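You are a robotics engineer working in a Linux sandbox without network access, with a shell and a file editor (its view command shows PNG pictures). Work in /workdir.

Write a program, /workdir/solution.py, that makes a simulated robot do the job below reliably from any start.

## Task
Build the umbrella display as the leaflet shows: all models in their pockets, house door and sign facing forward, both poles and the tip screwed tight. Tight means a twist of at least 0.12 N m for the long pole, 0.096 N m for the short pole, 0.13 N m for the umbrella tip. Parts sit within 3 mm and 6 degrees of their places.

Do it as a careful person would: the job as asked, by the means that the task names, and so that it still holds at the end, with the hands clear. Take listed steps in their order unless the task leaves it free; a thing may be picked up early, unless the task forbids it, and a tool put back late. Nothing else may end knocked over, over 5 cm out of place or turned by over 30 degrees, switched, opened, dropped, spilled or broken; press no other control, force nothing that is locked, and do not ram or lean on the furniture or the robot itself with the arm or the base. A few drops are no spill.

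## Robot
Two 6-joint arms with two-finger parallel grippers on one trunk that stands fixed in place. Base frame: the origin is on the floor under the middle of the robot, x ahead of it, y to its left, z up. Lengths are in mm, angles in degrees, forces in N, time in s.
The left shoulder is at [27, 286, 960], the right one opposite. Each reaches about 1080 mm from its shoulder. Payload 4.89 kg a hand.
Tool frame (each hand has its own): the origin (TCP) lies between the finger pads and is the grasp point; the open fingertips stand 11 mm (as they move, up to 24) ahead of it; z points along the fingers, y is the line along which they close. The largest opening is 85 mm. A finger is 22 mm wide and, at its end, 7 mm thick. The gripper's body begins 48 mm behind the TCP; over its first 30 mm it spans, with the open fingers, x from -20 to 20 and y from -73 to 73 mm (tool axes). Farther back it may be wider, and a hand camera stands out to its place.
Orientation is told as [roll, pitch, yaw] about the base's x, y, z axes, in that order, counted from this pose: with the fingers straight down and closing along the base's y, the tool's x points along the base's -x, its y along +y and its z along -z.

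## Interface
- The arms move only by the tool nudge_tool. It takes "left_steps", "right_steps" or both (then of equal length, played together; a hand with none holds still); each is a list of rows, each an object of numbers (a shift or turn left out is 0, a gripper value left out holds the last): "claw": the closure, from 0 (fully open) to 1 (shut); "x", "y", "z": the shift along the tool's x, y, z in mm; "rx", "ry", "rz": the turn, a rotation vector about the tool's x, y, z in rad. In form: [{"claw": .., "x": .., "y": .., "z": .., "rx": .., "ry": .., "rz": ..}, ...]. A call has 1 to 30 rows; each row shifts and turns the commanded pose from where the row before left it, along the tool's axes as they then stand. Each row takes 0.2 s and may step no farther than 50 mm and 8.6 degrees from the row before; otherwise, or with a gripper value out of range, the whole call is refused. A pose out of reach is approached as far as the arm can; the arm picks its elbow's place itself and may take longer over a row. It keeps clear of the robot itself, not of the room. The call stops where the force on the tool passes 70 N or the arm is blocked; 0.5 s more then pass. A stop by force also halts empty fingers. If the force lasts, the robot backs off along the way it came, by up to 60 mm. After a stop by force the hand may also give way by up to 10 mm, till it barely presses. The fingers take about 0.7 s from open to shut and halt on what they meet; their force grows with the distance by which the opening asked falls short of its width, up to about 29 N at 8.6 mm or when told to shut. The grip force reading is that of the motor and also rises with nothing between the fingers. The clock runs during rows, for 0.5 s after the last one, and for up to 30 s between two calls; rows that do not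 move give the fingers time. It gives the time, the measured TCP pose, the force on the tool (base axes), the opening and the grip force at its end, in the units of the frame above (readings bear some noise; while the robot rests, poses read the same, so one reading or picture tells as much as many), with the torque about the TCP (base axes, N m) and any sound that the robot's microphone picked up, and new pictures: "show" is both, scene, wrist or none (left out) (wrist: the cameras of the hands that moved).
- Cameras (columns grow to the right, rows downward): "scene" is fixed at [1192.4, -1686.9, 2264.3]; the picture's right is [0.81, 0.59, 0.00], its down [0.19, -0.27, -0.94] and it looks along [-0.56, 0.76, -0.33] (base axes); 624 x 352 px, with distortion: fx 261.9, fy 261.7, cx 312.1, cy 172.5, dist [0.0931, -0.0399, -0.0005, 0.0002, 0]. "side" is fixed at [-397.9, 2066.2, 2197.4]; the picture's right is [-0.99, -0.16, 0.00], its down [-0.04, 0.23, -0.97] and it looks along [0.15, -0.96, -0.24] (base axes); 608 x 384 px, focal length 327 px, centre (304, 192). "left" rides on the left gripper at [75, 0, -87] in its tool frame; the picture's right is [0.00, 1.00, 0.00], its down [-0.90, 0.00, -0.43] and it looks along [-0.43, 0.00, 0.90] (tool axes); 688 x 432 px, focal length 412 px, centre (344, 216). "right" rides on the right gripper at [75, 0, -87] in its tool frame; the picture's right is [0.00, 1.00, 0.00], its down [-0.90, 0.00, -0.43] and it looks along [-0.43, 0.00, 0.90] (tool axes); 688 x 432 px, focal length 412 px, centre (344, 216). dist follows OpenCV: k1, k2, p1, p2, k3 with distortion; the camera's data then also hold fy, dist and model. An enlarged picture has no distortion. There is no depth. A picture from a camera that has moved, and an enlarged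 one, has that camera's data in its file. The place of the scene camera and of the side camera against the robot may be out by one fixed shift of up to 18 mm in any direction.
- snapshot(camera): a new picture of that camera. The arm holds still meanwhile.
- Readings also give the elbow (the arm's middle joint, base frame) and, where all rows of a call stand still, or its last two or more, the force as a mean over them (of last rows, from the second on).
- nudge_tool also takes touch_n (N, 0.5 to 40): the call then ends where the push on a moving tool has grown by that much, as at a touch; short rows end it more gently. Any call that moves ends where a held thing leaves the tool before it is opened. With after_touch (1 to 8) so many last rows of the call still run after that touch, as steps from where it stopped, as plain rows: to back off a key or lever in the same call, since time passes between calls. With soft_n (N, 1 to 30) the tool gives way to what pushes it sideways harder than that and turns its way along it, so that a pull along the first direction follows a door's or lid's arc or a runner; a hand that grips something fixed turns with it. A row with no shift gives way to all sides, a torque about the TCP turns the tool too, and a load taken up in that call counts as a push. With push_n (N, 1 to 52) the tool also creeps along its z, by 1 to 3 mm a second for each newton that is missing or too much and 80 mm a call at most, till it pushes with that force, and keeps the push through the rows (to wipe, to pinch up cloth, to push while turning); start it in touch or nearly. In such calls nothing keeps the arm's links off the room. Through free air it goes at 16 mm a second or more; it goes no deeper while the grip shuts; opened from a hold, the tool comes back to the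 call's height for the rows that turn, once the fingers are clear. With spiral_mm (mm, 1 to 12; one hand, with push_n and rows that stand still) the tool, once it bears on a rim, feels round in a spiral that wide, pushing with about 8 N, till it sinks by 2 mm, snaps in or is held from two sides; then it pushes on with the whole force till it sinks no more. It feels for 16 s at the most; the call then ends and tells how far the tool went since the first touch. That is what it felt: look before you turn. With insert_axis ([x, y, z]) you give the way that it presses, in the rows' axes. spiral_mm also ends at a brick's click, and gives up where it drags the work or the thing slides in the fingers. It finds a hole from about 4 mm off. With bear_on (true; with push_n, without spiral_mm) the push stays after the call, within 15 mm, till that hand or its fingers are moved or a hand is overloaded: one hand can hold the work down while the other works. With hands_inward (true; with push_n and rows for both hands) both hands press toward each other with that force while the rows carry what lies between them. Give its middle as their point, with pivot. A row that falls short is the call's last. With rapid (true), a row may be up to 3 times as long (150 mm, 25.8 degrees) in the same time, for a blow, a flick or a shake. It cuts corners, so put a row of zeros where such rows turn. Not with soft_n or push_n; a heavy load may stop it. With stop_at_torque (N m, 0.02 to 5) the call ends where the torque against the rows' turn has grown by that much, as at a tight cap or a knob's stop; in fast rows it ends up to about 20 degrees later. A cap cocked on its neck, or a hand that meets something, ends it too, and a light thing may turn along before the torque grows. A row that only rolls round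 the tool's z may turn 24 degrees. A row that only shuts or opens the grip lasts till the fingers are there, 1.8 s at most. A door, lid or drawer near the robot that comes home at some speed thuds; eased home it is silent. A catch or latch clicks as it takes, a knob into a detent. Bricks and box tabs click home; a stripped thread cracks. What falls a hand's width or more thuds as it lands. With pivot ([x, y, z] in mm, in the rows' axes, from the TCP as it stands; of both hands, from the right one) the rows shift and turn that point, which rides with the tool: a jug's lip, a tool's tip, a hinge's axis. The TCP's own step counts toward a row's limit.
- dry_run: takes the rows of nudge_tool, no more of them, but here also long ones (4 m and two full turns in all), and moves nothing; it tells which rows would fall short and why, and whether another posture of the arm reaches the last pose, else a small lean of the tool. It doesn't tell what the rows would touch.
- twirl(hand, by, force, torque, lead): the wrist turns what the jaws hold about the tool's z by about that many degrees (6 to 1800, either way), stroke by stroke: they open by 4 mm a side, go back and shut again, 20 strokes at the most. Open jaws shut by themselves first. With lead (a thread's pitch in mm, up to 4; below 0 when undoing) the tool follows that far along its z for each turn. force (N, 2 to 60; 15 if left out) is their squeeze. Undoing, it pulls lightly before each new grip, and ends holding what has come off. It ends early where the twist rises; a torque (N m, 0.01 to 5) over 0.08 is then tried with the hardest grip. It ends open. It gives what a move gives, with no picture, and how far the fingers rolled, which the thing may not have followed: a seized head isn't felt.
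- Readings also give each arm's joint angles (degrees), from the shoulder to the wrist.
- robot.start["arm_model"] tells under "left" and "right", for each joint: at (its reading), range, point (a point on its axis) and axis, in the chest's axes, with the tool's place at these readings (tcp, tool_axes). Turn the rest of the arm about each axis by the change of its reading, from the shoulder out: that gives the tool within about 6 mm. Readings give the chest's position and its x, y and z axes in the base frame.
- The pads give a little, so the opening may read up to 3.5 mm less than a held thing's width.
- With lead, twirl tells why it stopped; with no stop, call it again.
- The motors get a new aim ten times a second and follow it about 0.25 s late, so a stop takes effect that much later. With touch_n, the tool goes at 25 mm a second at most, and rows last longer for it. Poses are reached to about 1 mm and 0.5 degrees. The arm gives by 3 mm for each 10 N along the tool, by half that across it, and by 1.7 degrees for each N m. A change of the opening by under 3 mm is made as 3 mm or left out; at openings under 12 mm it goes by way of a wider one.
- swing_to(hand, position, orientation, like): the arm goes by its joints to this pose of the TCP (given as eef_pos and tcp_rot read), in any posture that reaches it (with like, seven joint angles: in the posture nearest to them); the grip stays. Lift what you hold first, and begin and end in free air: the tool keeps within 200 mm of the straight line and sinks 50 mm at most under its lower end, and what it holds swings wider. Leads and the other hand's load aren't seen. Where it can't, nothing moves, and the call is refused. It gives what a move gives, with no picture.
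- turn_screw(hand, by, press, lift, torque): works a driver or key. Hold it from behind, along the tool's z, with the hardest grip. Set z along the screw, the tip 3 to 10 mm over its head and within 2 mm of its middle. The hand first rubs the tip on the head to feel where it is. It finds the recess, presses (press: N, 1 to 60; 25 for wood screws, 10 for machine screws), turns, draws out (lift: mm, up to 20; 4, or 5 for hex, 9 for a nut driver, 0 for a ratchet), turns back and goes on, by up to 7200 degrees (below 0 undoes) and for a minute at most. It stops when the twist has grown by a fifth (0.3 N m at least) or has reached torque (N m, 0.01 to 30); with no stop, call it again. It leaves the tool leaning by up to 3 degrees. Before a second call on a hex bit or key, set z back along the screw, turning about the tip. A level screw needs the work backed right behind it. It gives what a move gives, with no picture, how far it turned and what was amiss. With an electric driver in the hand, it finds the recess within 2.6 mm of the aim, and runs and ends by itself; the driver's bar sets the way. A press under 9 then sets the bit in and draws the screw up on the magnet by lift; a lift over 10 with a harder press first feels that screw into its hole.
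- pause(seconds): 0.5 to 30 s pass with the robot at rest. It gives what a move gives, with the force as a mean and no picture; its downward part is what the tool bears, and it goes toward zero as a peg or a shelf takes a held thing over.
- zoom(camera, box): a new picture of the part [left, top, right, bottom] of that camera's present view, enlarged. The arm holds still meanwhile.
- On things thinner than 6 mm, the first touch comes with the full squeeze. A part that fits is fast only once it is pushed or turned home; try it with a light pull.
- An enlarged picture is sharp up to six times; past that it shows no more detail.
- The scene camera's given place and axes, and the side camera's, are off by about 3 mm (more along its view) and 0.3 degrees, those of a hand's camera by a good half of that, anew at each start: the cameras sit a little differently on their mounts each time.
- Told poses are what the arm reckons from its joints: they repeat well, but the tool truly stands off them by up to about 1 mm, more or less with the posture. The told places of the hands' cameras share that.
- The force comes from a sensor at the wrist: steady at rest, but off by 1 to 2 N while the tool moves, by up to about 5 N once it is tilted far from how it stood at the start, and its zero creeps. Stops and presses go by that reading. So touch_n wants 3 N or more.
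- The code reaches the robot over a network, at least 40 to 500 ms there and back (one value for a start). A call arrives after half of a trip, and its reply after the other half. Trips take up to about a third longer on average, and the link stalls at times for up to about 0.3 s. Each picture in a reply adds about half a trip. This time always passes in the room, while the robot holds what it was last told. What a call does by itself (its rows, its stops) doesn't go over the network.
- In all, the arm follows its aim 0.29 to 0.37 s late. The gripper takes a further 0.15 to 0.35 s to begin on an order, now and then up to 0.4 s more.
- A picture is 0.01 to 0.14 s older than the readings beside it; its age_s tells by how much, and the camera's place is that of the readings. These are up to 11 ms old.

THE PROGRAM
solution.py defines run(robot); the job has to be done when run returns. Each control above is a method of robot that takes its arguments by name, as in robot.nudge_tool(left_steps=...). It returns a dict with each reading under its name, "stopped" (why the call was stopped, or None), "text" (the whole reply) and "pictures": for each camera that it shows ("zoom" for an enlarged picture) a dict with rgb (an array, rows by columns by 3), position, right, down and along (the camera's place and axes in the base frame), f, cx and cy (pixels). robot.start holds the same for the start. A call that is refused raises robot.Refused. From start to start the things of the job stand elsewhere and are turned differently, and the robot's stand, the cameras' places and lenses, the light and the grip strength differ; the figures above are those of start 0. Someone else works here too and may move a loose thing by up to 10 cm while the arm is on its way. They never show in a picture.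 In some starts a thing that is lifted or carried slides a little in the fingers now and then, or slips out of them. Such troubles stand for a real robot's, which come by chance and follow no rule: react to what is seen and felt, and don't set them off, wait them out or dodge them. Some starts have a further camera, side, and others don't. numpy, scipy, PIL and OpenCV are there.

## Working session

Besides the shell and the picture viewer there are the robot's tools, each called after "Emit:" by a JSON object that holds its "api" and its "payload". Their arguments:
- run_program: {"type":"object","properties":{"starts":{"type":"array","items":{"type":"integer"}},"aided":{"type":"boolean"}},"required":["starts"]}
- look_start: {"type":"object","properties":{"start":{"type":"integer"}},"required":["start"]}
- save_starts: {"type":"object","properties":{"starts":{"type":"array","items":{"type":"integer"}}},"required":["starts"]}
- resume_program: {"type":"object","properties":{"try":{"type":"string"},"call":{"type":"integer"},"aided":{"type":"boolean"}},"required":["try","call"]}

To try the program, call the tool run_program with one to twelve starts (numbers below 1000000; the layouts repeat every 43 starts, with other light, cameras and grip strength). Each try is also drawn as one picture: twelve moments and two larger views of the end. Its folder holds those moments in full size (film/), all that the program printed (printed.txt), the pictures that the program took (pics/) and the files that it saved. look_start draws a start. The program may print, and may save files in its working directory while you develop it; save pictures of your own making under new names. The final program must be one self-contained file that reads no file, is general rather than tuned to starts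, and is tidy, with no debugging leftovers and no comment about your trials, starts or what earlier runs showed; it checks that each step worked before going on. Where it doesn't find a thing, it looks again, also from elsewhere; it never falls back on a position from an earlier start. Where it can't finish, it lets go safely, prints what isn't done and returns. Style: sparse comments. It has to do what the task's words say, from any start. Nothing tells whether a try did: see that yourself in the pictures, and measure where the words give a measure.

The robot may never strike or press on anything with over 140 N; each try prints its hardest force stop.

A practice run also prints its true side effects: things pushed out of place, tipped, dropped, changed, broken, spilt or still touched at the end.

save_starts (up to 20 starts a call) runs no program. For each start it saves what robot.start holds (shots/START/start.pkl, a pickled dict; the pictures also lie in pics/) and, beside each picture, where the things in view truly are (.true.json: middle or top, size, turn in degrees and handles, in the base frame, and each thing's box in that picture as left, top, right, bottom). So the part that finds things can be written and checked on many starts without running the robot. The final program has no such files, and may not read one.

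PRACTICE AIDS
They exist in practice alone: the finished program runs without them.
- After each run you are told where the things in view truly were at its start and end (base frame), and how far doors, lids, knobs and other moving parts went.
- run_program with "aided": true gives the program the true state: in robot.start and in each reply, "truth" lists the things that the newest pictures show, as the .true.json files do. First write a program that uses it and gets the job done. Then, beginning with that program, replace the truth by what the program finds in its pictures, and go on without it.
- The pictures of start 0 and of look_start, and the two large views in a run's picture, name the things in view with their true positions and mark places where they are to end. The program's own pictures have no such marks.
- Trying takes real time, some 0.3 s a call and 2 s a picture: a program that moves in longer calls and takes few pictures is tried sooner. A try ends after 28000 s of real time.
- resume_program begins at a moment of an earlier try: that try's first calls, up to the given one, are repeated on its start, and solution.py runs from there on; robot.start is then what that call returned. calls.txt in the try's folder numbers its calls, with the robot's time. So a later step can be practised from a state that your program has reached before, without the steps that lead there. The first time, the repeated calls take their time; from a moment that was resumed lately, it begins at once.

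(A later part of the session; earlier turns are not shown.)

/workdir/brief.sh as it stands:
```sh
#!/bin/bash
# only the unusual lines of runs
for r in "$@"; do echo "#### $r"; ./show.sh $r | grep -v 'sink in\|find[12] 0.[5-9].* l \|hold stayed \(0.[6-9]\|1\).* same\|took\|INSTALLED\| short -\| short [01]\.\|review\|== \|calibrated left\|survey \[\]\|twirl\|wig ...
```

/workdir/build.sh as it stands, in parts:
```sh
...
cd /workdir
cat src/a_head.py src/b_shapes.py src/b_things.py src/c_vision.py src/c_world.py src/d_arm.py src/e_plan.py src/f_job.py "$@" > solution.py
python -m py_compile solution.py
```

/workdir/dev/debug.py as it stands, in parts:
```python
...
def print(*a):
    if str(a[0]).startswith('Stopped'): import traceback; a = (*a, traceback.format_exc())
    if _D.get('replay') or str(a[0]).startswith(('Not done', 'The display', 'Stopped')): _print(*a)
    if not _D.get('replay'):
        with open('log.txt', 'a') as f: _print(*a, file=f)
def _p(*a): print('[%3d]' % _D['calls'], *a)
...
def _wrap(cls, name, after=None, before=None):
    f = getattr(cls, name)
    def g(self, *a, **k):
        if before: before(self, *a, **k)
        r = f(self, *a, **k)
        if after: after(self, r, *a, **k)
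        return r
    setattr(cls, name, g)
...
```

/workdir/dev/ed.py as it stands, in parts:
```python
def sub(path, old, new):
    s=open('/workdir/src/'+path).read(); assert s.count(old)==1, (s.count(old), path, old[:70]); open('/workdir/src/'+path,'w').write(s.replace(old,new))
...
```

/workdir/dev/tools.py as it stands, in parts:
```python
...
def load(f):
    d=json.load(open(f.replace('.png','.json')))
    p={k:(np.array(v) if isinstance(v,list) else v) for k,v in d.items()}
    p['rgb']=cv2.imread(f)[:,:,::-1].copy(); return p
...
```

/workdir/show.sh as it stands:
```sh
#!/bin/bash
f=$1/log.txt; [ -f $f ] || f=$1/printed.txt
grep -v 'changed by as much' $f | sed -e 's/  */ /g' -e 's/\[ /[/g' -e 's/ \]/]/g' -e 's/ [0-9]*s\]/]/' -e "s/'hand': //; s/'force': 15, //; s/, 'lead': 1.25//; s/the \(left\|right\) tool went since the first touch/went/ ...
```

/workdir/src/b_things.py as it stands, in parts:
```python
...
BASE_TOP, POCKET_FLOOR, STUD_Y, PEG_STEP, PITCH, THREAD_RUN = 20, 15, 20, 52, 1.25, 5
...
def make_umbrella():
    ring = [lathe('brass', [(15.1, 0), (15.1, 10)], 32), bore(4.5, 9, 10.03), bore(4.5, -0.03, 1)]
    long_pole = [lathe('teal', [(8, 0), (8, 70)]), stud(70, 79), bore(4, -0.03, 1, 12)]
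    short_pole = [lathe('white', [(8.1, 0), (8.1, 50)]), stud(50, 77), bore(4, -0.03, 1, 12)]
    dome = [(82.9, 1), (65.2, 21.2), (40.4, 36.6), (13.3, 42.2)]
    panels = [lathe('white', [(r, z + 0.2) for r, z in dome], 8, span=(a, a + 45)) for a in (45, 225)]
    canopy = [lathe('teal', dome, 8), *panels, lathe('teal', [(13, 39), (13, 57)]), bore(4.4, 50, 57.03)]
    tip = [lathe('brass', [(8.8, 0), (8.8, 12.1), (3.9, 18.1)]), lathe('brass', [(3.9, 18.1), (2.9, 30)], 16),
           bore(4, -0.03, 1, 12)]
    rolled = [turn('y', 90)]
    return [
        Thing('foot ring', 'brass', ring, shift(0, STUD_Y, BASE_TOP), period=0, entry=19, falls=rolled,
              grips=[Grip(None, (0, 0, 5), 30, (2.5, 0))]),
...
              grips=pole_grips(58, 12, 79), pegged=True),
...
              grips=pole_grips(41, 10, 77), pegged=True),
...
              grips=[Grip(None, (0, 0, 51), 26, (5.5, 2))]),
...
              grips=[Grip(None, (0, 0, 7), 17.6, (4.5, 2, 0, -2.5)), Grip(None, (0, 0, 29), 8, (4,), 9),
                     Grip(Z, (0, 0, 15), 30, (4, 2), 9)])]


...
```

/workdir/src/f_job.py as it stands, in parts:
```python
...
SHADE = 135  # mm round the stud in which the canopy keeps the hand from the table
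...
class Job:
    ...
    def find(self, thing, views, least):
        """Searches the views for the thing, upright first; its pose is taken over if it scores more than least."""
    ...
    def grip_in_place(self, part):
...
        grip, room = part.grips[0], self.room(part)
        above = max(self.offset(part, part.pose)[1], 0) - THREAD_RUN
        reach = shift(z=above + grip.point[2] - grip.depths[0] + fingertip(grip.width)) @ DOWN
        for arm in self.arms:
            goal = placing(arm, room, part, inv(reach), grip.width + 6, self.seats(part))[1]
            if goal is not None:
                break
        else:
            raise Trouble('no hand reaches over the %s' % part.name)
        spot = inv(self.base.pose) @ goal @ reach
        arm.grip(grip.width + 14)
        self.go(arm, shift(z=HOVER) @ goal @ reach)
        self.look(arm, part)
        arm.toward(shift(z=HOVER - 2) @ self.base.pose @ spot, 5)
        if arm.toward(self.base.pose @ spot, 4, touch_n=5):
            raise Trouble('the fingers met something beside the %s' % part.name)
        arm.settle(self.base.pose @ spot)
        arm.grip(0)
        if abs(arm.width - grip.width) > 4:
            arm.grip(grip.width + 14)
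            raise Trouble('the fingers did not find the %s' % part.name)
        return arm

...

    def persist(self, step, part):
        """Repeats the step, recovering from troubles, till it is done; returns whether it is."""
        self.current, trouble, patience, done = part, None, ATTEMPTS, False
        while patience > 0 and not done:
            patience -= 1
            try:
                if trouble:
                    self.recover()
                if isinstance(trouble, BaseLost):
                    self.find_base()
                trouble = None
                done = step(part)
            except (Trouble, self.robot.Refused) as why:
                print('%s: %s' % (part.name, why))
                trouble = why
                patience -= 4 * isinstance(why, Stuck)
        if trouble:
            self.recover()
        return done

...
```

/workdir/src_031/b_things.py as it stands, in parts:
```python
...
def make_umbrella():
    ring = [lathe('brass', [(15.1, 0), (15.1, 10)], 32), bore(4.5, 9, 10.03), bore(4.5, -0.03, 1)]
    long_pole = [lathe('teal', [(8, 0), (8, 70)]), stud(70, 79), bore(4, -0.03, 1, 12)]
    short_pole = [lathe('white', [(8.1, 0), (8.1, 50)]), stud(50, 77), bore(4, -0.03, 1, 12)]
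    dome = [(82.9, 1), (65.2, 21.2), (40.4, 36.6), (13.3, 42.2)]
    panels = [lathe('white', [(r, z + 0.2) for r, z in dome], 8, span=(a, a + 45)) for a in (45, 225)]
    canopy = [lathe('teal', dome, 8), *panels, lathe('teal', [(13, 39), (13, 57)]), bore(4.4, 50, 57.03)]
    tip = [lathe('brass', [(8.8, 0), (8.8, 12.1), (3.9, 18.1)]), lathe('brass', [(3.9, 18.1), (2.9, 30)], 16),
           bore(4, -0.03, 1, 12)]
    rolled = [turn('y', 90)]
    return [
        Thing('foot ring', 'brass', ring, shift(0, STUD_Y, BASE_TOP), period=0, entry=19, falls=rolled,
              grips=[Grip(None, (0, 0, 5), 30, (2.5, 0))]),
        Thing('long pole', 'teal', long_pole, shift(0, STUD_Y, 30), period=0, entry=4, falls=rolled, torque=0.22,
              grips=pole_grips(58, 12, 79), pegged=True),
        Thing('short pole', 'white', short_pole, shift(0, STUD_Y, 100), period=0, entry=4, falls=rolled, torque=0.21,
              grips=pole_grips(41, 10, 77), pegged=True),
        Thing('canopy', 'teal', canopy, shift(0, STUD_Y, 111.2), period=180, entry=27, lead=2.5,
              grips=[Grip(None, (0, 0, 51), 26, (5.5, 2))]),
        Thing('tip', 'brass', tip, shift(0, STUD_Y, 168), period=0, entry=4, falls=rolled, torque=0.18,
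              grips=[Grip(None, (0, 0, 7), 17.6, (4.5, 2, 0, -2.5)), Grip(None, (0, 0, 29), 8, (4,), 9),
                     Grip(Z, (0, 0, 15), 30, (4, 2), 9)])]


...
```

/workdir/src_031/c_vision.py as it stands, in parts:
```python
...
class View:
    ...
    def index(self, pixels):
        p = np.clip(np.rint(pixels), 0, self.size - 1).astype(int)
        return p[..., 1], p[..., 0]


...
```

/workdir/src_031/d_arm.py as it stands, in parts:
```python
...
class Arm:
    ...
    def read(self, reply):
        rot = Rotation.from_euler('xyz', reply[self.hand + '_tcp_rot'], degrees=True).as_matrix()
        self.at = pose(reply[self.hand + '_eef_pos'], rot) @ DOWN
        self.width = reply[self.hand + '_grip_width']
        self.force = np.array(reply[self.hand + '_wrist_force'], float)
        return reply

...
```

```bash
cd /workdir; cat dev/ed.py; python - <<'E'
exec(open('dev/ed.py').read())
s=open('src/f_job.py').read()
a=s.index("    def square_up(self, part):"); b=s.index("    def persist(self, step, part):")
s=s[:a]+s[b:]
s=s.replace("        if tip.fixed:\n            self.persist(self.square_up, canopy)\n","")
s=s.replace("LOOSE = 0.05  # N m, too little to undo one\n","")
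s=s.replace("- THREAD_RUN * bool(part.torque)\n","- THREAD_RUN\n")
s=s.replace('"""Takes hold of a part that stands on the stud, from straight above; returns the arm."""','"""Takes hold of a part that stands on its thread, from straight above; returns the arm."""')
open('src/f_job.py','w').write(s)
s=open('src/b_things.py').read()
s=s.replace("torque=0.22","torque=0.25").replace("torque=0.21","torque=0.25").replace("torque=0.18","torque=0.185").replace("lead=2.5","lead=1")
open('src/b_things.py','w').write(s)
E
cat > dev/x_yaw.py <<'E'


def _yaws(job):
    t = {}
    for cam in ('scene', 'left'):
        t.update({x['name']: x['yaw'] for x in job.robot.snapshot(camera=cam).get('truth', [])})
    return [t.get(n) for n in ('display base', 'long pole', 'short pole', 'umbrella canopy', 'umbrella tip')]
_wrap(Job, 'screw', lambda j, r, p: _p('AFTER', p.name, _yaws(j)), lambda j, p: _p('BEFORE', p.name, _yaws(j)))
E
./build.sh dev/debug.py dev/x_yaw.py; diff -r src src_031 | head -80
```

```text
def sub(path, old, new):
    s=open('/workdir/src/'+path).read(); assert s.count(old)==1, (s.count(old), path, old[:70]); open('/workdir/src/'+path,'w').write(s.replace(old,new))
def cut(path, a, b, new):
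    s=open('/workdir/src/'+path).read(); assert s.count(a)==1,(s.count(a),a); i=s.index(a); j=s.index(b,i+1) if b else len(s); open('/workdir/src/'+path,'w').write(s[:i]+new+s[j:])
diff -r src/b_things.py src_031/b_things.py
123c123
<         Thing('long pole', 'teal', long_pole, shift(0, STUD_Y, 30), period=0, entry=4, falls=rolled, torque=0.25,
---
>         Thing('long pole', 'teal', long_pole, shift(0, STUD_Y, 30), period=0, entry=4, falls=rolled, torque=0.22,
125c125
<         Thing('short pole', 'white', short_pole, shift(0, STUD_Y, 100), period=0, entry=4, falls=rolled, torque=0.25,
---
>         Thing('short pole', 'white', short_pole, shift(0, STUD_Y, 100), period=0, entry=4, falls=rolled, torque=0.21,
127c127
<         Thing('canopy', 'teal', canopy, shift(0, STUD_Y, 111.2), period=180, entry=27, lead=1,
---
>         Thing('canopy', 'teal', canopy, shift(0, STUD_Y, 111.2), period=180, entry=27, lead=2.5,
129c129
<         Thing('tip', 'brass', tip, shift(0, STUD_Y, 168), period=0, entry=4, falls=rolled, torque=0.185,
---
>         Thing('tip', 'brass', tip, shift(0, STUD_Y, 168), period=0, entry=4, falls=rolled, torque=0.18,
diff -r src/f_job.py src_031/f_job.py
239,245d238
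<     def overview(self):
<         """Views of the display from three sides."""
<         views = []
<         for _ in range(3):
<             views.append(self.view_of(self.base, 200, views))
<         return views
< 
364,365c357
<         cost = np.hypot(x - 520, y - 60) / 8 + np.maximum(reach + 55 - room, 0)
<         cost += 3 * np.maximum(SHADE + 25 - from_stud, 0)
---
>         cost = np.hypot(x - 520, y - 60) / 8 + np.maximum(reach + 55 - room, 0) + 3 * np.maximum(SHADE + 25 - from_stud, 0)
570,571c562,563
<     def grip_in_place(self, part):
<         """Takes hold of a part that stands on its thread, from straight above; returns the arm."""
---
>     def screw(self, part):
>         """Takes hold of a part that stands on its thread, from straight above, and tightens it."""
573,574c565,566
<         above = max(self.offset(part, part.pose)[1], 0) - THREAD_RUN
<         reach = shift(z=above + grip.point[2] - grip.depths[0] + fingertip(grip.width)) @ DOWN
---
>         above = max(self.offset(part, part.pose)[1], 0)
>         reach = shift(z=above - THREAD_RUN + grip.point[2] - grip.depths[0] + fingertip(grip.width)) @ DOWN
593c585
<         return arm
---
>         self.turn_home(arm, part)
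595,596c587
<     def screw(self, part):
<         arm = self.grip_in_place(part)
---
>     def turn_home(self, arm, part):
681,682c672,675
<         """A part that is not seen in its place no longer counts as done."""
<         views = self.overview()
---
>         """Looks at the display from three sides; a part not seen in its place no longer counts as done."""
>         views = []
>         for _ in range(3):
>             views.append(self.view_of(self.base, 200, views))
```

```bash
cd /workdir; cp src_031/f_job.py src/f_job.py; python - <<'E'
exec(open('dev/ed.py').read())
sub('f_job.py',"np.maximum(reach + 55 - room, 0) + 3 * np.maximum(SHADE + 25 - from_stud, 0)","np.maximum(reach + 55 - room, 0)\n        cost += 3 * np.maximum(SHADE + 25 - from_stud, 0)")
E
./build.sh dev/debug.py dev/x_yaw.py; awk 'length>120{print FILENAME": "FNR}' src/*.py; diff -r src src_031 | grep -c '^[<>]'
```

```text
11
```

Emit:
{"api": "run_program", "payload": {"starts": [133,134,136,137,138,139,140,141,142,143,144,145], "aided": true}}

```text
start 133: the program ran to its end; ended at 1138 s after 421 calls; force stops 0; side effects: none; picture: runs/037_start133/film.png
truly, at the start (base frame, mm): display house middle [853.0, -20.0, 763.0], turned -100.0 degrees; display boat middle [662.0, -37.0, 755.0], turned -19.0 degrees; display car middle [577.0, -69.0, 755.0], turned 93.0 degrees; display sign middle [563.0, 248.0, 760.0], turned -118.0 degrees; foot ring middle [669.0, 424.0, 745.0], turned 114.0 degrees; umbrella canopy middle [794.0, 372.0, 768.0], turned 95.0 degrees; long pole middle [790.0, -112.0, 789.0], turned -90.0 degrees; short pole middle [790.0, -60.0, 788.0], turned -90.0 degrees; umbrella tip middle [889.0, -73.0, 755.0], turned 17.0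 degrees; pole board middle [790.0, -60.0, 753.0], turned -90.0 degrees; display base middle [720.0, 155.0, 759.0], turned -90.0 degrees
truly, at the end (base frame, mm): display house middle [752.0, 209.0, 777.0], turned -90.0 degrees; display boat middle [754.0, 103.0, 769.0], turned -90.0 degrees; display car middle [694.0, 155.0, 769.0], turned -90.0 degrees; display sign middle [651.0, 155.0, 774.0], turned -90.0 degrees; foot ring middle [740.0, 155.0, 765.0], turned 82.0 degrees; umbrella canopy middle [740.0, 154.0, 880.0], turned 89.0 degrees; umbrella tip middle [740.0, 155.0, 923.0], turned -3.0 degrees; driving monitor middle [645.0, 630.0, 768.0], turned -90.0 degrees; memory stick middle [675.0, 575.0, 773.0], turned -90.0 degrees
The display is built.

start 134: the program ran to its end; ended at 1202 s after 422 calls; force stops 0; side effects: none; picture: runs/037_start134/film.png
truly, at the start (base frame, mm): display house middle [590.0, 33.0, 763.0], turned -29.0 degrees; display boat middle [690.0, -74.0, 755.0], turned 129.0 degrees; display car middle [613.0, -65.0, 755.0], turned 72.0 degrees; display sign middle [678.0, 341.0, 760.0], turned 27.0 degrees; foot ring middle [627.0, 220.0, 745.0], turned 132.0 degrees; umbrella canopy middle [838.0, 337.0, 768.0], turned -177.0 degrees; long pole middle [894.0, -158.0, 789.0], turned -61.0 degrees; short pole middle [868.0, -113.0, 788.0], turned -61.0 degrees; umbrella tip middle [588.0, 114.0, 749.0], turned -152.0 degrees; display base middle [770.0, 105.0, 759.0], turned -90.0 degrees; memory stick middle [725.0, 525.0, 773.0], turned -90.0 degrees; pole board middle [868.0, -113.0, 753.0], turned -61.0 degrees; antenna middle [795.0, 525.0, 778.0], turned -90.0 degrees; driving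 monitor middle [695.0, 580.0, 768.0], turned -90.0 degrees; plug-in holder middle [760.0, 558.0, 750.0], turned -90.0 degrees; driving monitor middle [760.0, 580.0, 768.0], turned -90.0 degrees
truly, at the end (base frame, mm): display house middle [802.0, 159.0, 777.0], turned -90.0 degrees; display boat middle [804.0, 53.0, 769.0], turned -90.0 degrees; display car middle [745.0, 105.0, 769.0], turned -90.0 degrees; display sign middle [701.0, 105.0, 774.0], turned -90.0 degrees; umbrella canopy middle [790.0, 106.0, 880.0], turned 90.0 degrees; long pole middle [790.0, 105.0, 809.0], turned -57.0 degrees; umbrella tip middle [790.0, 105.0, 923.0], turned 171.0 degrees; driving monitor middle [695.0, 580.0, 768.0], turned -90.0 degrees
The display is built.

start 136: the program ran to its end; ended at 1331 s after 456 calls; force stops 0; side effects: none; picture: runs/037_start136/film.png
truly, at the start (base frame, mm): display house middle [595.0, -4.0, 763.0], turned 41.0 degrees; display boat middle [605.0, -138.0, 755.0], turned -146.0 degrees; display car middle [728.0, -72.0, 755.0], turned 113.0 degrees; display sign middle [586.0, 127.0, 760.0], turned 105.0 degrees; foot ring middle [930.0, 186.0, 745.0], turned -43.0 degrees; umbrella canopy middle [771.0, 348.0, 768.0], turned -168.0 degrees; long pole middle [905.0, -174.0, 789.0], turned -60.0 degrees; short pole middle [879.0, -129.0, 788.0], turned -60.0 degrees; umbrella tip middle [791.0, -135.0, 749.0], turned 167.0 degrees; memory stick middle [725.0, 525.0, 773.0], turned -90.0 degrees; antenna middle [795.0, 525.0, 778.0], turned -90.0 degrees; display base middle [770.0, 105.0, 759.0], turned -90.0 degrees; driving monitor middle [695.0, 580.0, 768.0], turned -90.0 degrees; driving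 monitor middle [760.0, 580.0, 768.0], turned -90.0 degrees; plug-in holder middle [760.0, 558.0, 750.0], turned -90.0 degrees; pole board middle [879.0, -129.0, 753.0], turned -60.0 degrees
truly, at the end (base frame, mm): display house middle [802.0, 159.0, 777.0], turned -90.0 degrees; display boat middle [804.0, 53.0, 769.0], turned -90.0 degrees; display car middle [744.0, 105.0, 769.0], turned -90.0 degrees; display sign middle [701.0, 105.0, 774.0], turned -90.0 degrees; umbrella canopy middle [790.0, 105.0, 880.0], turned 90.0 degrees; umbrella tip middle [790.0, 105.0, 923.0], turned 174.0 degrees; driving monitor middle [695.0, 580.0, 768.0], turned -90.0 degrees
The display is built.

start 137: the program ran to its end; ended at 1307 s after 451 calls; force stops 0; side effects: none; picture: runs/037_start137/film.png
truly, at the start (base frame, mm): display house middle [717.0, -182.0, 763.0], turned 131.0 degrees; display boat middle [900.0, 71.0, 755.0], turned 17.0 degrees; display car middle [691.0, -74.0, 755.0], turned 171.0 degrees; display sign middle [647.0, 321.0, 760.0], turned -119.0 degrees; foot ring middle [587.0, 10.0, 745.0], turned 53.0 degrees; umbrella canopy middle [844.0, 367.0, 768.0], turned -89.0 degrees; long pole middle [841.0, -169.0, 789.0], turned -86.0 degrees; short pole middle [837.0, -117.0, 788.0], turned -86.0 degrees; umbrella tip middle [924.0, -97.0, 755.0], turned -136.0 degrees; display base middle [770.0, 105.0, 759.0], turned -90.0 degrees; pole board middle [837.0, -117.0, 753.0], turned -86.0 degrees
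truly, at the end (base frame, mm): display house middle [802.0, 160.0, 777.0], turned -90.0 degrees; display boat middle [804.0, 54.0, 769.0], turned -89.0 degrees; display car middle [744.0, 106.0, 769.0], turned -90.0 degrees; display sign middle [701.0, 105.0, 774.0], turned -89.0 degrees; foot ring middle [790.0, 105.0, 765.0], turned 84.0 degrees; umbrella canopy middle [790.0, 106.0, 880.0], turned -92.0 degrees; umbrella tip middle [790.0, 105.0, 923.0], turned -137.0 degrees; driving monitor middle [695.0, 580.0, 768.0], turned -90.0 degrees
The display is built.

start 138: the program ran to its end; ended at 1742 s after 576 calls; force stops 0; side effects: none; picture: runs/037_start138/film.png
truly, at the start (base frame, mm): display house middle [479.0, 57.0, 763.0], turned 97.0 degrees; display boat middle [499.0, -72.0, 755.0], turned -124.0 degrees; display car middle [605.0, -8.0, 755.0], turned 9.0 degrees; display sign middle [460.0, 257.0, 760.0], turned 70.0 degrees; umbrella canopy middle [597.0, 386.0, 768.0], turned -1.0 degrees; long pole middle [773.0, -109.0, 789.0], turned -87.0 degrees; short pole middle [771.0, -57.0, 788.0], turned -87.0 degrees; umbrella tip middle [823.0, 53.0, 749.0], turned 178.0 degrees; display base middle [670.0, 155.0, 759.0], turned -90.0 degrees; antenna middle [695.0, 575.0, 778.0], turned -90.0 degrees; memory stick middle [625.0, 575.0, 773.0], turned -90.0 degrees; pole board middle [771.0, -57.0, 753.0], turned -87.0 degrees; leaflet middle [981.0, 108.0, 873.0], turned -88.0 degrees; plug-in holder middle [660.0, 608.0, 750.0], turned -90.0 degrees; driving monitor middle [660.0, 630.0, 768.0], turned -90.0 degrees; driving monitor middle [725.0, 630.0, 768.0], turned -90.0 degrees
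truly, at the end (base frame, mm): display house middle [702.0, 209.0, 777.0], turned -90.0 degrees; display boat middle [704.0, 103.0, 769.0], turned -90.0 degrees; display car middle [645.0, 155.0, 769.0], turned -90.0 degrees; display sign middle [601.0, 155.0, 774.0], turned -90.0 degrees; foot ring middle [691.0, 155.0, 765.0], turned -22.0 degrees; umbrella canopy middle [690.0, 155.0, 880.0], turned 88.0 degrees; umbrella tip middle [690.0, 155.0, 923.0], turned -6.0 degrees; driving monitor middle [595.0, 630.0, 768.0], turned -90.0 degrees; driving monitor middle [660.0, 630.0, 768.0], turned -90.0 degrees; plug-in holder middle [660.0, 608.0, 750.0], turned -90.0 degrees
The display is built.

start 139: the program ran to its end; ended at 1602 s after 640 calls; force stops 0; side effects: none; picture: runs/037_start139/film.png
truly, at the start (base frame, mm): display house middle [721.0, -158.0, 763.0], turned 76.0 degrees; display boat middle [624.0, -161.0, 755.0], turned 28.0 degrees; display car middle [577.0, 19.0, 755.0], turned 44.0 degrees; display sign middle [742.0, 195.0, 760.0], turned 97.0 degrees; foot ring middle [530.0, 88.0, 745.0], turned -7.0 degrees; umbrella canopy middle [601.0, 278.0, 768.0], turned -118.0 degrees; long pole middle [822.0, -265.0, 789.0], turned -98.0 degrees; short pole middle [829.0, -214.0, 788.0], turned -98.0 degrees; umbrella tip middle [508.0, -138.0, 749.0], turned 92.0 degrees; display base middle [720.0, 5.0, 759.0], turned -90.0 degrees; memory stick middle [675.0, 425.0, 773.0], turned -90.0 degrees; antenna middle [745.0, 425.0, 778.0], turned -90.0 degrees; driving monitor middle [645.0, 480.0, 768.0], turned -90.0 degrees
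truly, at the end (base frame, mm): display house middle [752.0, 59.0, 777.0], turned -90.0 degrees; display boat middle [755.0, -47.0, 769.0], turned -90.0 degrees; display car middle [695.0, 5.0, 769.0], turned -90.0 degrees; display sign middle [651.0, 5.0, 774.0], turned -90.0 degrees; foot ring middle [740.0, 5.0, 765.0], turned -48.0 degrees; umbrella canopy middle [741.0, 5.0, 879.0], turned -91.0 degrees; umbrella tip middle [740.0, 5.0, 923.0], turned 142.0 degrees; driving monitor middle [645.0, 480.0, 768.0], turned -90.0 degrees
The display is built.

start 140: the program ran to its end; ended at 1242 s after 420 calls; force stops 0; side effects: none; picture: runs/037_start140/film.png
truly, at the start (base frame, mm): display house middle [609.0, -113.0, 763.0], turned -60.0 degrees; display boat middle [596.0, 99.0, 755.0], turned 23.0 degrees; display car middle [632.0, -29.0, 755.0], turned -20.0 degrees; display sign middle [607.0, 332.0, 760.0], turned -71.0 degrees; foot ring middle [574.0, 203.0, 745.0], turned 71.0 degrees; umbrella canopy middle [805.0, 395.0, 768.0], turned 13.0 degrees; long pole middle [738.0, -97.0, 789.0], turned -106.0 degrees; short pole middle [752.0, -47.0, 788.0], turned -106.0 degrees; umbrella tip middle [673.0, -99.0, 749.0], turned 72.0 degrees; pole board middle [752.0, -47.0, 753.0], turned -106.0 degrees; display base middle [770.0, 155.0, 759.0], turned -90.0 degrees; memory stick middle [725.0, 575.0, 773.0], turned -90.0 degrees
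truly, at the end (base frame, mm): display house middle [802.0, 208.0, 777.0], turned -90.0 degrees; display boat middle [804.0, 103.0, 769.0], turned -90.0 degrees; display car middle [744.0, 155.0, 769.0], turned -90.0 degrees; display sign middle [701.0, 155.0, 774.0], turned -90.0 degrees; umbrella canopy middle [791.0, 155.0, 880.0], turned -92.0 degrees; umbrella tip middle [790.0, 155.0, 923.0], turned 160.0 degrees; driving monitor middle [695.0, 630.0, 768.0], turned -90.0 degrees
The display is built.

start 141: the program ran to its end; ended at 1259 s after 439 calls; force stops 0; side effects: none; picture: runs/037_start141/film.png
truly, at the start (base frame, mm): display house middle [711.0, -92.0, 763.0], turned 127.0 degrees; display boat middle [598.0, -171.0, 755.0], turned -151.0 degrees; display car middle [592.0, 137.0, 755.0], turned 41.0 degrees; display sign middle [621.0, 314.0, 760.0], turned 29.0 degrees; foot ring middle [612.0, 384.0, 745.0], turned -176.0 degrees; umbrella canopy middle [829.0, 380.0, 768.0], turned -114.0 degrees; long pole middle [874.0, -180.0, 789.0], turned -79.0 degrees; short pole middle [864.0, -129.0, 788.0], turned -79.0 degrees; umbrella tip middle [689.0, 235.0, 749.0], turned -119.0 degrees; display base middle [770.0, 105.0, 759.0], turned -90.0 degrees; memory stick middle [725.0, 525.0, 773.0], turned -90.0 degrees; pole board middle [864.0, -129.0, 753.0], turned -79.0 degrees
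truly, at the end (base frame, mm): display house middle [803.0, 159.0, 777.0], turned -90.0 degrees; display boat middle [804.0, 54.0, 769.0], turned -90.0 degrees; display car middle [744.0, 105.0, 769.0], turned -90.0 degrees; display sign middle [702.0, 105.0, 774.0], turned -90.0 degrees; umbrella canopy middle [791.0, 105.0, 879.0], turned -92.0 degrees; umbrella tip middle [790.0, 105.0, 923.0], turned 159.0 degrees; driving monitor middle [695.0, 580.0, 768.0], turned -90.0 degrees
The display is built.

start 142: the program ran to its end; ended at 1304 s after 472 calls; force stops 0; side effects: none; picture: runs/037_start142/film.png
truly, at the start (base frame, mm): display house middle [615.0, 150.0, 763.0], turned -49.0 degrees; display boat middle [627.0, -49.0, 755.0], turned -131.0 degrees; display car middle [766.0, 39.0, 755.0], turned 49.0 degrees; display sign middle [644.0, 447.0, 760.0], turned 73.0 degrees; foot ring middle [606.0, 222.0, 745.0], turned -179.0 degrees; umbrella canopy middle [782.0, 446.0, 768.0], turned -104.0 degrees; long pole middle [848.0, -82.0, 789.0], turned -87.0 degrees; short pole middle [846.0, -30.0, 788.0], turned -87.0 degrees; umbrella tip middle [643.0, 18.0, 749.0], turned -102.0 degrees; pole board middle [846.0, -30.0, 753.0], turned -87.0 degrees; display base middle [770.0, 205.0, 759.0], turned -90.0 degrees; memory stick middle [725.0, 625.0, 773.0], turned -90.0 degrees
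truly, at the end (base frame, mm): display house middle [803.0, 259.0, 777.0], turned -90.0 degrees; display boat middle [805.0, 153.0, 769.0], turned -90.0 degrees; display car middle [745.0, 205.0, 769.0], turned -90.0 degrees; display sign middle [702.0, 204.0, 774.0], turned -90.0 degrees; umbrella canopy middle [791.0, 205.0, 880.0], turned -90.0 degrees; umbrella tip middle [791.0, 205.0, 923.0], turned 162.0 degrees; driving monitor middle [695.0, 680.0, 768.0], turned -90.0 degrees
The display is built.

start 143: the program ran to its end; ended at 1172 s after 418 calls; force stops 0; side effects: none; picture: runs/037_start143/film.png
truly, at the start (base frame, mm): display house middle [570.0, -181.0, 763.0], turned 100.0 degrees; display boat middle [800.0, -110.0, 755.0], turned 3.0 degrees; display car middle [482.0, 39.0, 755.0], turned -69.0 degrees; display sign middle [509.0, 205.0, 760.0], turned 9.0 degrees; foot ring middle [661.0, -114.0, 745.0], turned -78.0 degrees; umbrella canopy middle [735.0, 287.0, 768.0], turned -11.0 degrees; long pole middle [738.0, -208.0, 789.0], turned -92.0 degrees; short pole middle [740.0, -156.0, 788.0], turned -92.0 degrees; umbrella tip middle [655.0, -206.0, 755.0], turned -43.0 degrees; display base middle [670.0, 55.0, 759.0], turned -90.0 degrees; pole board middle [740.0, -156.0, 753.0], turned -92.0 degrees
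truly, at the end (base frame, mm): display house middle [702.0, 110.0, 777.0], turned -90.0 degrees; display boat middle [704.0, 4.0, 769.0], turned -90.0 degrees; display car middle [644.0, 55.0, 769.0], turned -90.0 degrees; display sign middle [601.0, 56.0, 774.0], turned -90.0 degrees; foot ring middle [690.0, 55.0, 765.0], turned -47.0 degrees; umbrella canopy middle [690.0, 56.0, 879.0], turned -90.0 degrees; umbrella tip middle [690.0, 55.0, 923.0], turned -44.0 degrees; driving monitor middle [595.0, 530.0, 768.0], turned -90.0 degrees; driving monitor middle [660.0, 530.0, 768.0], turned -90.0 degrees
The display is built.

start 144: the program ran to its end; ended at 1282 s after 462 calls; force stops 0; side effects: none; picture: runs/037_start144/film.png
truly, at the start (base frame, mm): display house middle [564.0, -248.0, 763.0], turned 129.0 degrees; display boat middle [737.0, -175.0, 755.0], turned 72.0 degrees; display car middle [616.0, -136.0, 755.0], turned 167.0 degrees; display sign middle [575.0, 174.0, 760.0], turned -96.0 degrees; foot ring middle [550.0, 17.0, 745.0], turned 89.0 degrees; umbrella canopy middle [762.0, 235.0, 768.0], turned -82.0 degrees; long pole middle [885.0, -277.0, 789.0], turned -69.0 degrees; short pole middle [866.0, -229.0, 788.0], turned -69.0 degrees; umbrella tip middle [736.0, -258.0, 749.0], turned -71.0 degrees; display base middle [720.0, 5.0, 759.0], turned -90.0 degrees; pole board middle [866.0, -229.0, 753.0], turned -69.0 degrees
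truly, at the end (base frame, mm): display house middle [752.0, 59.0, 777.0], turned -90.0 degrees; display boat middle [755.0, -46.0, 769.0], turned -90.0 degrees; display car middle [695.0, 6.0, 769.0], turned -90.0 degrees; display sign middle [651.0, 5.0, 774.0], turned -90.0 degrees; umbrella canopy middle [740.0, 6.0, 879.0], turned -91.0 degrees; umbrella tip middle [740.0, 5.0, 923.0], turned -168.0 degrees; driving monitor middle [645.0, 480.0, 768.0], turned -90.0 degrees
The display is built.

start 145: the program ran to its end; ended at 1145 s after 403 calls; force stops 0; side effects: none; picture: runs/037_start145/film.png
truly, at the start (base frame, mm): display house middle [600.0, 254.0, 763.0], turned 31.0 degrees; display boat middle [636.0, -43.0, 755.0], turned 42.0 degrees; display car middle [604.0, 158.0, 755.0], turned -17.0 degrees; display sign middle [656.0, 369.0, 760.0], turned 46.0 degrees; umbrella canopy middle [827.0, 474.0, 768.0], turned -14.0 degrees; long pole middle [817.0, -51.0, 789.0], turned -125.0 degrees; short pole middle [847.0, -8.0, 788.0], turned -125.0 degrees; umbrella tip middle [929.0, 323.0, 749.0], turned 101.0 degrees; memory stick middle [725.0, 625.0, 773.0], turned -90.0 degrees; antenna middle [795.0, 625.0, 778.0], turned -90.0 degrees; display base middle [770.0, 205.0, 759.0], turned -90.0 degrees; driving monitor middle [695.0, 680.0, 768.0], turned -90.0 degrees; plug-in holder middle [760.0, 658.0, 750.0], turned -90.0 degrees; driving monitor middle [760.0, 680.0, 768.0], turned -90.0 degrees; driving monitor middle [825.0, 680.0, 768.0], turned -90.0 degrees; pole board middle [847.0, -8.0, 753.0], turned -125.0 degrees
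truly, at the end (base frame, mm): display house middle [802.0, 259.0, 777.0], turned -90.0 degrees; display boat middle [804.0, 153.0, 769.0], turned -90.0 degrees; display car middle [744.0, 205.0, 769.0], turned -90.0 degrees; display sign middle [701.0, 205.0, 774.0], turned -90.0 degrees; umbrella canopy middle [790.0, 205.0, 880.0], turned 89.0 degrees; long pole middle [790.0, 205.0, 809.0], turned 177.0 degrees; umbrella tip middle [790.0, 205.0, 923.0], turned 160.0 degrees; driving monitor middle [695.0, 680.0, 768.0], turned -90.0 degrees
The display is built.
```

```bash
cd /workdir; cp -r src src_037; for r in runs/037*; do echo "$r $(grep -h 'BEFORE\|AFTER' $r/log.txt | sed -e 's/\[ *[0-9]*\] //; s/\.0//g; s/BEFORE/B/; s/AFTER/A/; s/ pole//; s/None/-/g; s/, /,/g' | tr '\n' ' ')"; grep -h 'sound\|stopped:.*N m' $r/log.txt | cut -c1-200; done; grep -c TIGHT runs/037*/log.txt | tr '\n' ' '; ./brief.sh runs/037_start138 runs/037_start139 | cut -c1-140
```

```text
runs/037_start133 B long [-90,-69,-90,95,17] A long [-90,-69,-90,95,17] B short [-90,-69,-75,95,17] A short [-90,-72,-78,95,17] B tip [-90,-72,-78,91,10] A tip [-90,-73,-80,89,-3] 
runs/037_start134 B long [-90,-39,-,-177,-] A long [-90,-43,-60,-177,-] B short [-90,-43,-50,-177,-152] A short [-90,-57,-64,-177,-] B tip [-90,-57,-,91,169] A tip [-90,-57,-,90,171] 
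runs/037_start136 B long [-90,-42,-,-168,167] A long [-90,-104,-60,-168,167] B short [-90,-104,-60,-168,-] A short [-90,-117,-72,-168,167] B tip [-90,-117,-72,91,170] A tip [-90,-117,-72,90,174] 
runs/037_start137 B long [-90,-59,-,-89,-] A long [-90,-64,-86,-89,-136] B short [-90,-64,-29,-89,-136] A short [-90,-72,-36,-89,-136] B tip [-90,-,-36,-89,-134] A tip [-90,-,-39,-92,-137] 
runs/037_start138 B long [-90,-95,-87,-1,178] A long [-90,-114,-87,-1,178] B short [-90,-114,-96,-1,178] A short [-90,-114,-95,-1,178] B tip [-90,-,-,91,12] A tip [-90,-,-,88,-6] 
[379]     sound thud
[467]     sound thud
runs/037_start139 B long [-90,-78,-98,-118,92] A long [-90,-84,-98,-118,-] B short [-90,-84,-78,-118,92] A short [-90,-94,-84,-118,-] B tip [-90,-94,-84,-89,153] A tip [-90,-94,-85,-91,142] 
runs/037_start140 B long [-90,-85,-106,13,-] A long [-90,-87,-106,13,-] B short [-90,-87,-116,13,72] A short [-90,-88,-116,13,-] B tip [-90,-88,-116,-90,171] A tip [-90,-89,-118,-92,160] 
runs/037_start141 B long [-90,-25,-,-114,-119] A long [-90,-28,-79,-114,-] B short [-90,-28,-66,-114,-119] A short [-90,-36,-74,-114,-] B tip [-90,-36,-,-89,171] A tip [-90,-38,-,-92,159] 
runs/037_start142 B long [-90,-103,-87,-104,-] A long [-90,-106,-87,-104,-102] B short [-90,-106,-86,-104,-102] A short [-90,-107,-86,-104,-102] B tip [-90,-107,-86,-89,171] A tip [-90,-108,-87,-90,162] 
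runs/037_start143 B long [-90,-130,-92,-11,-] A long [-90,-149,-92,-11,-] B short [-90,-149,-65,-11,-43] A short [-90,-160,-75,-11,-43] B tip [-90,-160,-75,-90,-33] A tip [-90,-160,-76,-90,-44] 
runs/037_start144 B long [-90,-48,-,-82,-] A long [-90,-52,-,-82,-71] B short [-90,-52,-47,-82,-71] A short [-90,-62,-58,-82,-71] B tip [-90,-,-58,-89,-154] A tip [-90,-,-60,-91,-168] 
runs/037_start145 B long [-90,-180,-125,-14,-] A long [-90,177,-125,-14,101] B short [-90,177,-120,-14,101] A short [-90,177,-118,-14,101] B tip [-90,177,-118,91,170] A tip [-90,177,-120,89,160] 
runs/037_start133/log.txt:1 runs/037_start134/log.txt:3 runs/037_start136/log.txt:3 runs/037_start137/log.txt:3 runs/037_start138/log.txt:3 runs/037_start139/log.txt:3 runs/037_start140/log.txt:1 runs/037_start141/log.txt:1 runs/037_start142/log.txt:1 runs/037_start143/log.txt:3 runs/037_start144/log.txt:3 runs/037_start145/log.txt:1 #### runs/037_start138
[48] hold stayed 0.13 [0.0, -0.3, -0.1, 4.2] q 0.94 est-true [0.6 -0.4 -1.9] tilt 0/0 off [0.4 3. 22.6]
[148] hold stayed 0.06 [-0.0, -0.1, 0.1, 4.1] q 0.60 est-true [1.2 -0.3 -1.6] tilt 0/0 off [-1.3 -1.4 24.1]
[229] BEFORE long pole [-90.0, -95.0, -87.0, -1.0, 178.0]
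[245] AFTER long pole [-90.0, -114.0, -87.0, -1.0, 178.0]
[283] BEFORE short pole [-90.0, -114.0, -96.0, -1.0, 178.0]
[299] AFTER short pole [-90.0, -114.0, -95.0, -1.0, 178.0]
[326] hold stayed 0.22 [-0.0, 0.3, 8.1, 0.9] q 0.93 est-true [0.7 0. -1.8] tilt 0/0 off [43.3 -145.8 48.6]
[361] calibrated right [-0.21 0.94 3.85 -0.1 0.01 0.16] [669.38 154.18 739.81 -0. 0.11 -89.94]
[367] plan tip right cost 9.0 grip None 17.6 open 32.6 lean 12/75 goal [689.26 156.18 913.86]
[379] stopped: stopped in row 10 (right hand): the held thing left the tool; the commanded pose is now the measured one [397.9, 618.7, 1100.
[379] sound thud
tip: stopped in row 10 (right hand): the held thing left the tool; the commanded pose is now the measured one
[387] DRAG tip
tip: no hand can take the tip
[392] DRAG tip
tip: no hand can take the tip
[397] DRAG tip
tip: no hand can take the tip
[398] FAILED tip cpu 253
[413] hold stayed 0.12 [-0.1, -0.0, 2.4, 2.5] q 0.97 est-true [0.1 0.8 -1.] tilt 0/0 off [190.4 -172.1 -87.6]
[427] DRAG tip
[433] nudge_tool {'push_n': 5} [] [761.2, 159.4, 800.7]
[440] DRAG tip
[446] nudge_tool {'push_n': 5} [] [747.7, 168.9, 800.7]
[453] plan tip left cost 12.4 grip 2 30 open 35 lean 15/15 goal [518.49 130.98 748.8]
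[467] stopped: stopped in row 22 (left hand): the held thing left the tool; the commanded pose is now the measured one [507.4, 121.0, 914.8]
[467] sound thud
tip: stopped in row 22 (left hand): the held thing left the tool; the commanded pose is now the measured one
[515] plan tip left cost 10.0 grip None 17.6 open 22.6 lean 12/75 goal [692.01 156.89 912.71]
[528] hold stayed 0.43 [-0.1, -0.5, 0.1, 0.8] q 0.44 est-true [0.5 0.6 -1.] tilt 0/2 off [0.2 0. 32.]
[547] BEFORE tip [-90.0, None, None, 91.0, 12.0]
[563] AFTER tip [-90.0, None, None, 88.0, -6.0]
#### runs/037_start139
house: the house has moved
[59] calibrated right [1.04 0.09 1.66 -0.04 -0.25 0.09] [719.64 5.94 739. 0.07 -0.02 -90.06]
[61] find1 0.73 r [740. -232.2 739.] off [292.3 -15.9 0.3 164.4] err [-1.2 0.8 0.] yaw 0 tilt 0/0
[65] plan house right cost 2.2 grip 1 34 open 49 lean 0/0 goal [752.34 59.86 754.92]
[88] sink MISS 2.4
[95] sink MISS 2.5
[102] sink MISS 8.0
[112] sink MISS 7.1
[118] sink MISS 2.3
[124] sink MISS 6.8
[137] sink MISS 2.4
[145] sink MISS 2.2
[152] sink MISS 8.2
[161] sink MISS 7.1
[167] sink MISS 8.1
[176] sink MISS 8.3
[182] sink MISS 8.2
house: the house does not go in
[358] plan long pole right cost 1.5 grip None 16 open 31 lean 0/0 goal [741.07 4.76 776.72]
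[380] sink MISS 6.5
[388] sink MISS 6.3
[407] BEFORE long pole [-90.0, -78.0, -98.0, -118.0, 92.0]
[421] AFTER long pole [-90.0, -84.0, -98.0, -118.0, None]
[430] plan short pole right cost 1.5 grip None 16 open 31 lean 0/0 goal [741.34 5.12 846.2]
[454] sink MISS 6.3
[463] sink MISS 6.2
[482] BEFORE short pole [-90.0, -84.0, -78.0, -118.0, 92.0]
[495] AFTER short pole [-90.0, -94.0, -84.0, -118.0, None]
[533] sink MISS 28.2
[540] sink MISS 28.1
[550] sink MISS 28.0
[563] hold stayed 0.10 [-0.2, -1.3, 5.9, 1.5] q 0.92 est-true [0.7 -0.1 -2.8] tilt 1/0 off [-0.1 -1.9 1.7]
[575] plan tip left cost 5.5 grip None 17.6 open 32.6 lean 36/45 goal [741.9 4.85 913.58]
[611] BEFORE tip [-90.0, -94.0, -84.0, -89.0, 153.0]
[627] AFTER tip [-90.0, -94.0, -85.0, -91.0, 142.0]
```

```bash
cd /workdir; python - <<'E'
import pickle,glob
for d in sorted(glob.glob('runs/037*')):
    f=open(d+'/replies.pkl','rb'); i=0; out=[]; prev=None
    while True:
        try: k,kw,o=pickle.load(f)
        except EOFError: break
        if k=='twirl':
            h=kw['hand']
            if o['stopped']: out.append('#%d %s r%.0f s%d %.0fs roll %.0f %s'%(i,h[0],o['fingers rolled'],o['strokes'],o['clock']-prev,o[h+'_joint angles'][6], '' if 'asked for' in o['stopped'] else o['stopped'][-60:] if not out else o['stopped'][o['stopped'].find('about'):][:16]))
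        prev=o.get('clock',prev)
        i+=1
    print(d[-3:],' | '.join(out))
E
grep -h "about" runs/037_start133/log.txt | head -2; python - <<'E'
import pickle
f=open('/workdir/runs/037_start133/replies.pkl','rb')
while True:
    try: k,kw,o=pickle.load(f)
    except EOFError: break
    if k=='twirl' and o['stopped']: print(o['stopped'])
E
```

```text
133 #247 l r442 s5 49s roll -32 it turns too hard, or the strokes slip, at about 0.23 N m | #301 l r416 s5 48s roll -14 about 0.21 N m | #404 l r448 s5 47s roll 29 
134 #257 l r417 s5 46s roll -18  | #313 l r417 s5 45s roll -25  | #405 l r429 s5 46s roll -16 
136 #263 l r492 s5 47s roll -17  | #323 l r410 s5 47s roll -22  | #439 l r415 s5 46s roll -14 
137 #274 l r443 s5 46s roll -27  | #334 l r417 s5 46s roll -5  | #434 l r413 s5 44s roll -12 
138 #241 l r435 s6 56s roll 28  | #295 l r416 s6 57s roll -14  | #559 l r414 s5 46s roll -16 
139 #417 l r412 s5 46s roll -20  | #491 l r417 s5 45s roll -29  | #623 l r437 s5 47s roll -37 
140 #231 l r442 s5 47s roll -34 it turns too hard, or the strokes slip, at about 0.23 N m | #285 l r417 s5 47s roll -16 about 0.22 N m | #403 l r449 s5 46s roll 10 
141 #265 l r427 s5 47s roll -14 it turns too hard, or the strokes slip, at about 0.22 N m | #322 l r417 s5 47s roll -12 about 0.21 N m | #422 l r450 s5 47s roll 14 
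142 #273 l r443 s5 48s roll -46 it turns too hard, or the strokes slip, at about 0.23 N m | #333 l r417 s5 47s roll -12 about 0.23 N m | #455 l r450 s5 46s roll 8 
143 #243 l r440 s6 53s roll 20  | #301 l r414 s7 61s roll -45  | #401 l r415 s5 43s roll -10 
144 #268 l r443 s5 46s roll -27  | #331 l r417 s6 57s roll -15  | #445 l r451 s5 46s roll 10 
145 #233 l r442 s5 47s roll -38 it turns too hard, or the strokes slip, at about 0.24 N m | #291 l r417 s5 47s roll -12 about 0.21 N m | #386 l r448 s5 46s roll 6 
it turns too hard, or the strokes slip, at about 0.23 N m
it turns too hard, or the strokes slip, at about 0.21 N m
the twist at the wrist rose to the torque asked for
```

```bash
cd /workdir; cat > dev/e_tip2.py <<'E'
import math
NAMES = ('long pole', 'short pole', 'umbrella canopy', 'umbrella tip')
def run(robot):
    def yaws():
        t = {}
        for cam in ('scene', 'left'):
            t.update({x['name']: x['yaw'] for x in robot.snapshot(camera=cam)['truth']})
        return [t.get(n) for n in NAMES]
    def tw(**k):
        r = robot.twirl(hand='left', lead=1.25, **k)
        print(k, r['fingers rolled'], r['strokes'], r['clock'], r['left_joint angles'][6], r['left_eef_pos'], (r['stopped'] or '')[-40:], yaws())
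        return r
    print(yaws())
    tw(by=1020, force=15, torque=0.185)
    for i in range(3):
        tw(by=90, force=15, torque=0.185)
    tw(by=90, force=60, torque=0.185)
    tw(by=90, force=15, torque=0.22)
    tw(by=90, force=15, torque=0.25)
E
cp dev/e_tip2.py solution.py; sed -n 437,440p runs/037_start136/calls.txt
```

```text
437 1185.0 s nudge_tool
438 1250.1 s twirl
439 1296.4 s twirl
440 1297.8 s nudge_tool
```

Emit:
{"api": "resume_program", "payload": {"try": "037_start136", "call": 438, "aided": true}}

```text
start 136: the program ran to its end; ended at 1376 s after 23 calls; force stops 0; side effects: none; picture: runs/038_start136/film.png
truly, at the start (base frame, mm): display house middle [595.0, -4.0, 763.0], turned 41.0 degrees; display boat middle [605.0, -138.0, 755.0], turned -146.0 degrees; display car middle [728.0, -72.0, 755.0], turned 113.0 degrees; display sign middle [586.0, 127.0, 760.0], turned 105.0 degrees; foot ring middle [930.0, 186.0, 745.0], turned -43.0 degrees; umbrella canopy middle [771.0, 348.0, 768.0], turned -168.0 degrees; long pole middle [905.0, -174.0, 789.0], turned -60.0 degrees; short pole middle [879.0, -129.0, 788.0], turned -60.0 degrees; umbrella tip middle [791.0, -135.0, 749.0], turned 167.0 degrees; memory stick middle [725.0, 525.0, 773.0], turned -90.0 degrees; antenna middle [795.0, 525.0, 778.0], turned -90.0 degrees; display base middle [770.0, 105.0, 759.0], turned -90.0 degrees; driving monitor middle [695.0, 580.0, 768.0], turned -90.0 degrees; driving monitor middle [760.0, 580.0, 768.0], turned -90.0 degrees; plug-in holder middle [760.0, 558.0, 750.0], turned -90.0 degrees; pole board middle [879.0, -129.0, 753.0], turned -60.0 degrees
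truly, at the end (base frame, mm): display house middle [802.0, 159.0, 777.0], turned -90.0 degrees; display boat middle [804.0, 53.0, 769.0], turned -90.0 degrees; display car middle [744.0, 105.0, 769.0], turned -90.0 degrees; display sign middle [701.0, 105.0, 774.0], turned -90.0 degrees; umbrella canopy middle [790.0, 105.0, 880.0], turned 85.0 degrees; umbrella tip middle [790.0, 105.0, 923.0], turned 156.0 degrees; display base middle [770.0, 105.0, 759.0], turned -90.0 degrees; pole board middle [879.0, -131.0, 753.0], turned -60.0 degrees; leaflet middle [1071.0, 218.0, 873.0], turned -90.0 degrees
[-117.0, -72.0, 91.0, -130.0]
{'by': 1020, 'force': 15, 'torque': 0.185} 428.0 5 1297.2 -15.3 [789.9, 104.5, 935.6] t the wrist rose to the torque asked for [-117.0, -72.0, 91.0, 173.0]
{'by': 90, 'force': 15, 'torque': 0.185} 0.0 2 1310.3 -21.6 [789.9, 104.6, 935.6] t the wrist rose to the torque asked for [-117.0, -71.0, 91.0, 168.0]
{'by': 90, 'force': 15, 'torque': 0.185} 1.0 2 1323.5 -25.9 [789.9, 104.7, 935.7] t the wrist rose to the torque asked for [-118.0, -74.0, 89.0, 164.0]
{'by': 90, 'force': 15, 'torque': 0.185} 0.0 2 1336.2 -28.7 [789.9, 104.7, 935.6] t the wrist rose to the torque asked for [-119.0, -75.0, 87.0, 161.0]
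{'by': 90, 'force': 60, 'torque': 0.185} 0.0 2 1350.1 -32.0 [789.9, 104.7, 935.6] t the wrist rose to the torque asked for [-120.0, -77.0, 86.0, 158.0]
{'by': 90, 'force': 15, 'torque': 0.22} 0.0 2 1363.3 -33.5 [789.9, 104.8, 935.6] t the wrist rose to the torque asked for [-121.0, -77.0, 86.0, 157.0]
{'by': 90, 'force': 15, 'torque': 0.25} 0.0 2 1375.9 -35.4 [789.9, 104.8, 935.6] t the wrist rose to the torque asked for [-121.0, -77.0, 85.0, 156.0]
```

```bash
cd /workdir; cat > dev/e_tip3.py <<'E'
import math
import numpy as np
NAMES = ('short pole', 'umbrella canopy', 'umbrella tip')
def run(robot):
    def yaws():
        t = {}
        for cam in ('scene', 'left'):
            t.update({x['name']: x['yaw'] for x in robot.snapshot(camera=cam)['truth']})
            if all(n in t for n in NAMES[1:]): break
        return [t.get(n) for n in NAMES[1:]]
    def tw(**k):
        r = robot.twirl(hand='left', lead=1.25, **k)
        print(k, r['fingers rolled'], r['strokes'], (r['stopped'] or '')[-40:], yaws())
        return r
    def still(n=3):
        return np.mean([robot.nudge_tool(left_steps=[{}])['left_wrist_torque'][2] for _ in range(n)]).round(3)
    def centre(r, to):
        d = r['left_joint angles'][6] - to
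        n = max(1, math.ceil(abs(d) / 20))
        r = robot.nudge_tool(left_steps=[{'rz': math.radians(d / n)}] * n + [{}] * 2)
        print('roll', r['left_joint angles'][6], 'open', still(5))
    def steps(n, d):
        out = []
        for i in range(n):
            r = robot.nudge_tool(left_steps=[{'rz': math.radians(d)}])
            out.append('%.0f:%.2f %s' % (r['left_tcp_rot'][2], r['left_wrist_torque'][2], '%.0f,%.0f' % tuple(y or 999 for y in yaws())))
        print(' | '.join(out))
    r = tw(by=1020, force=15, torque=0.185)
    robot.nudge_tool(left_steps=[{'claw': 1.0}])
    steps(14, -2.5)
    steps(22, 2.5)
    robot.nudge_tool(left_steps=[{'claw': 0.7}])
    print('open', still(5))
E
cp dev/e_tip3.py solution.py
```

```text
(no output)
```

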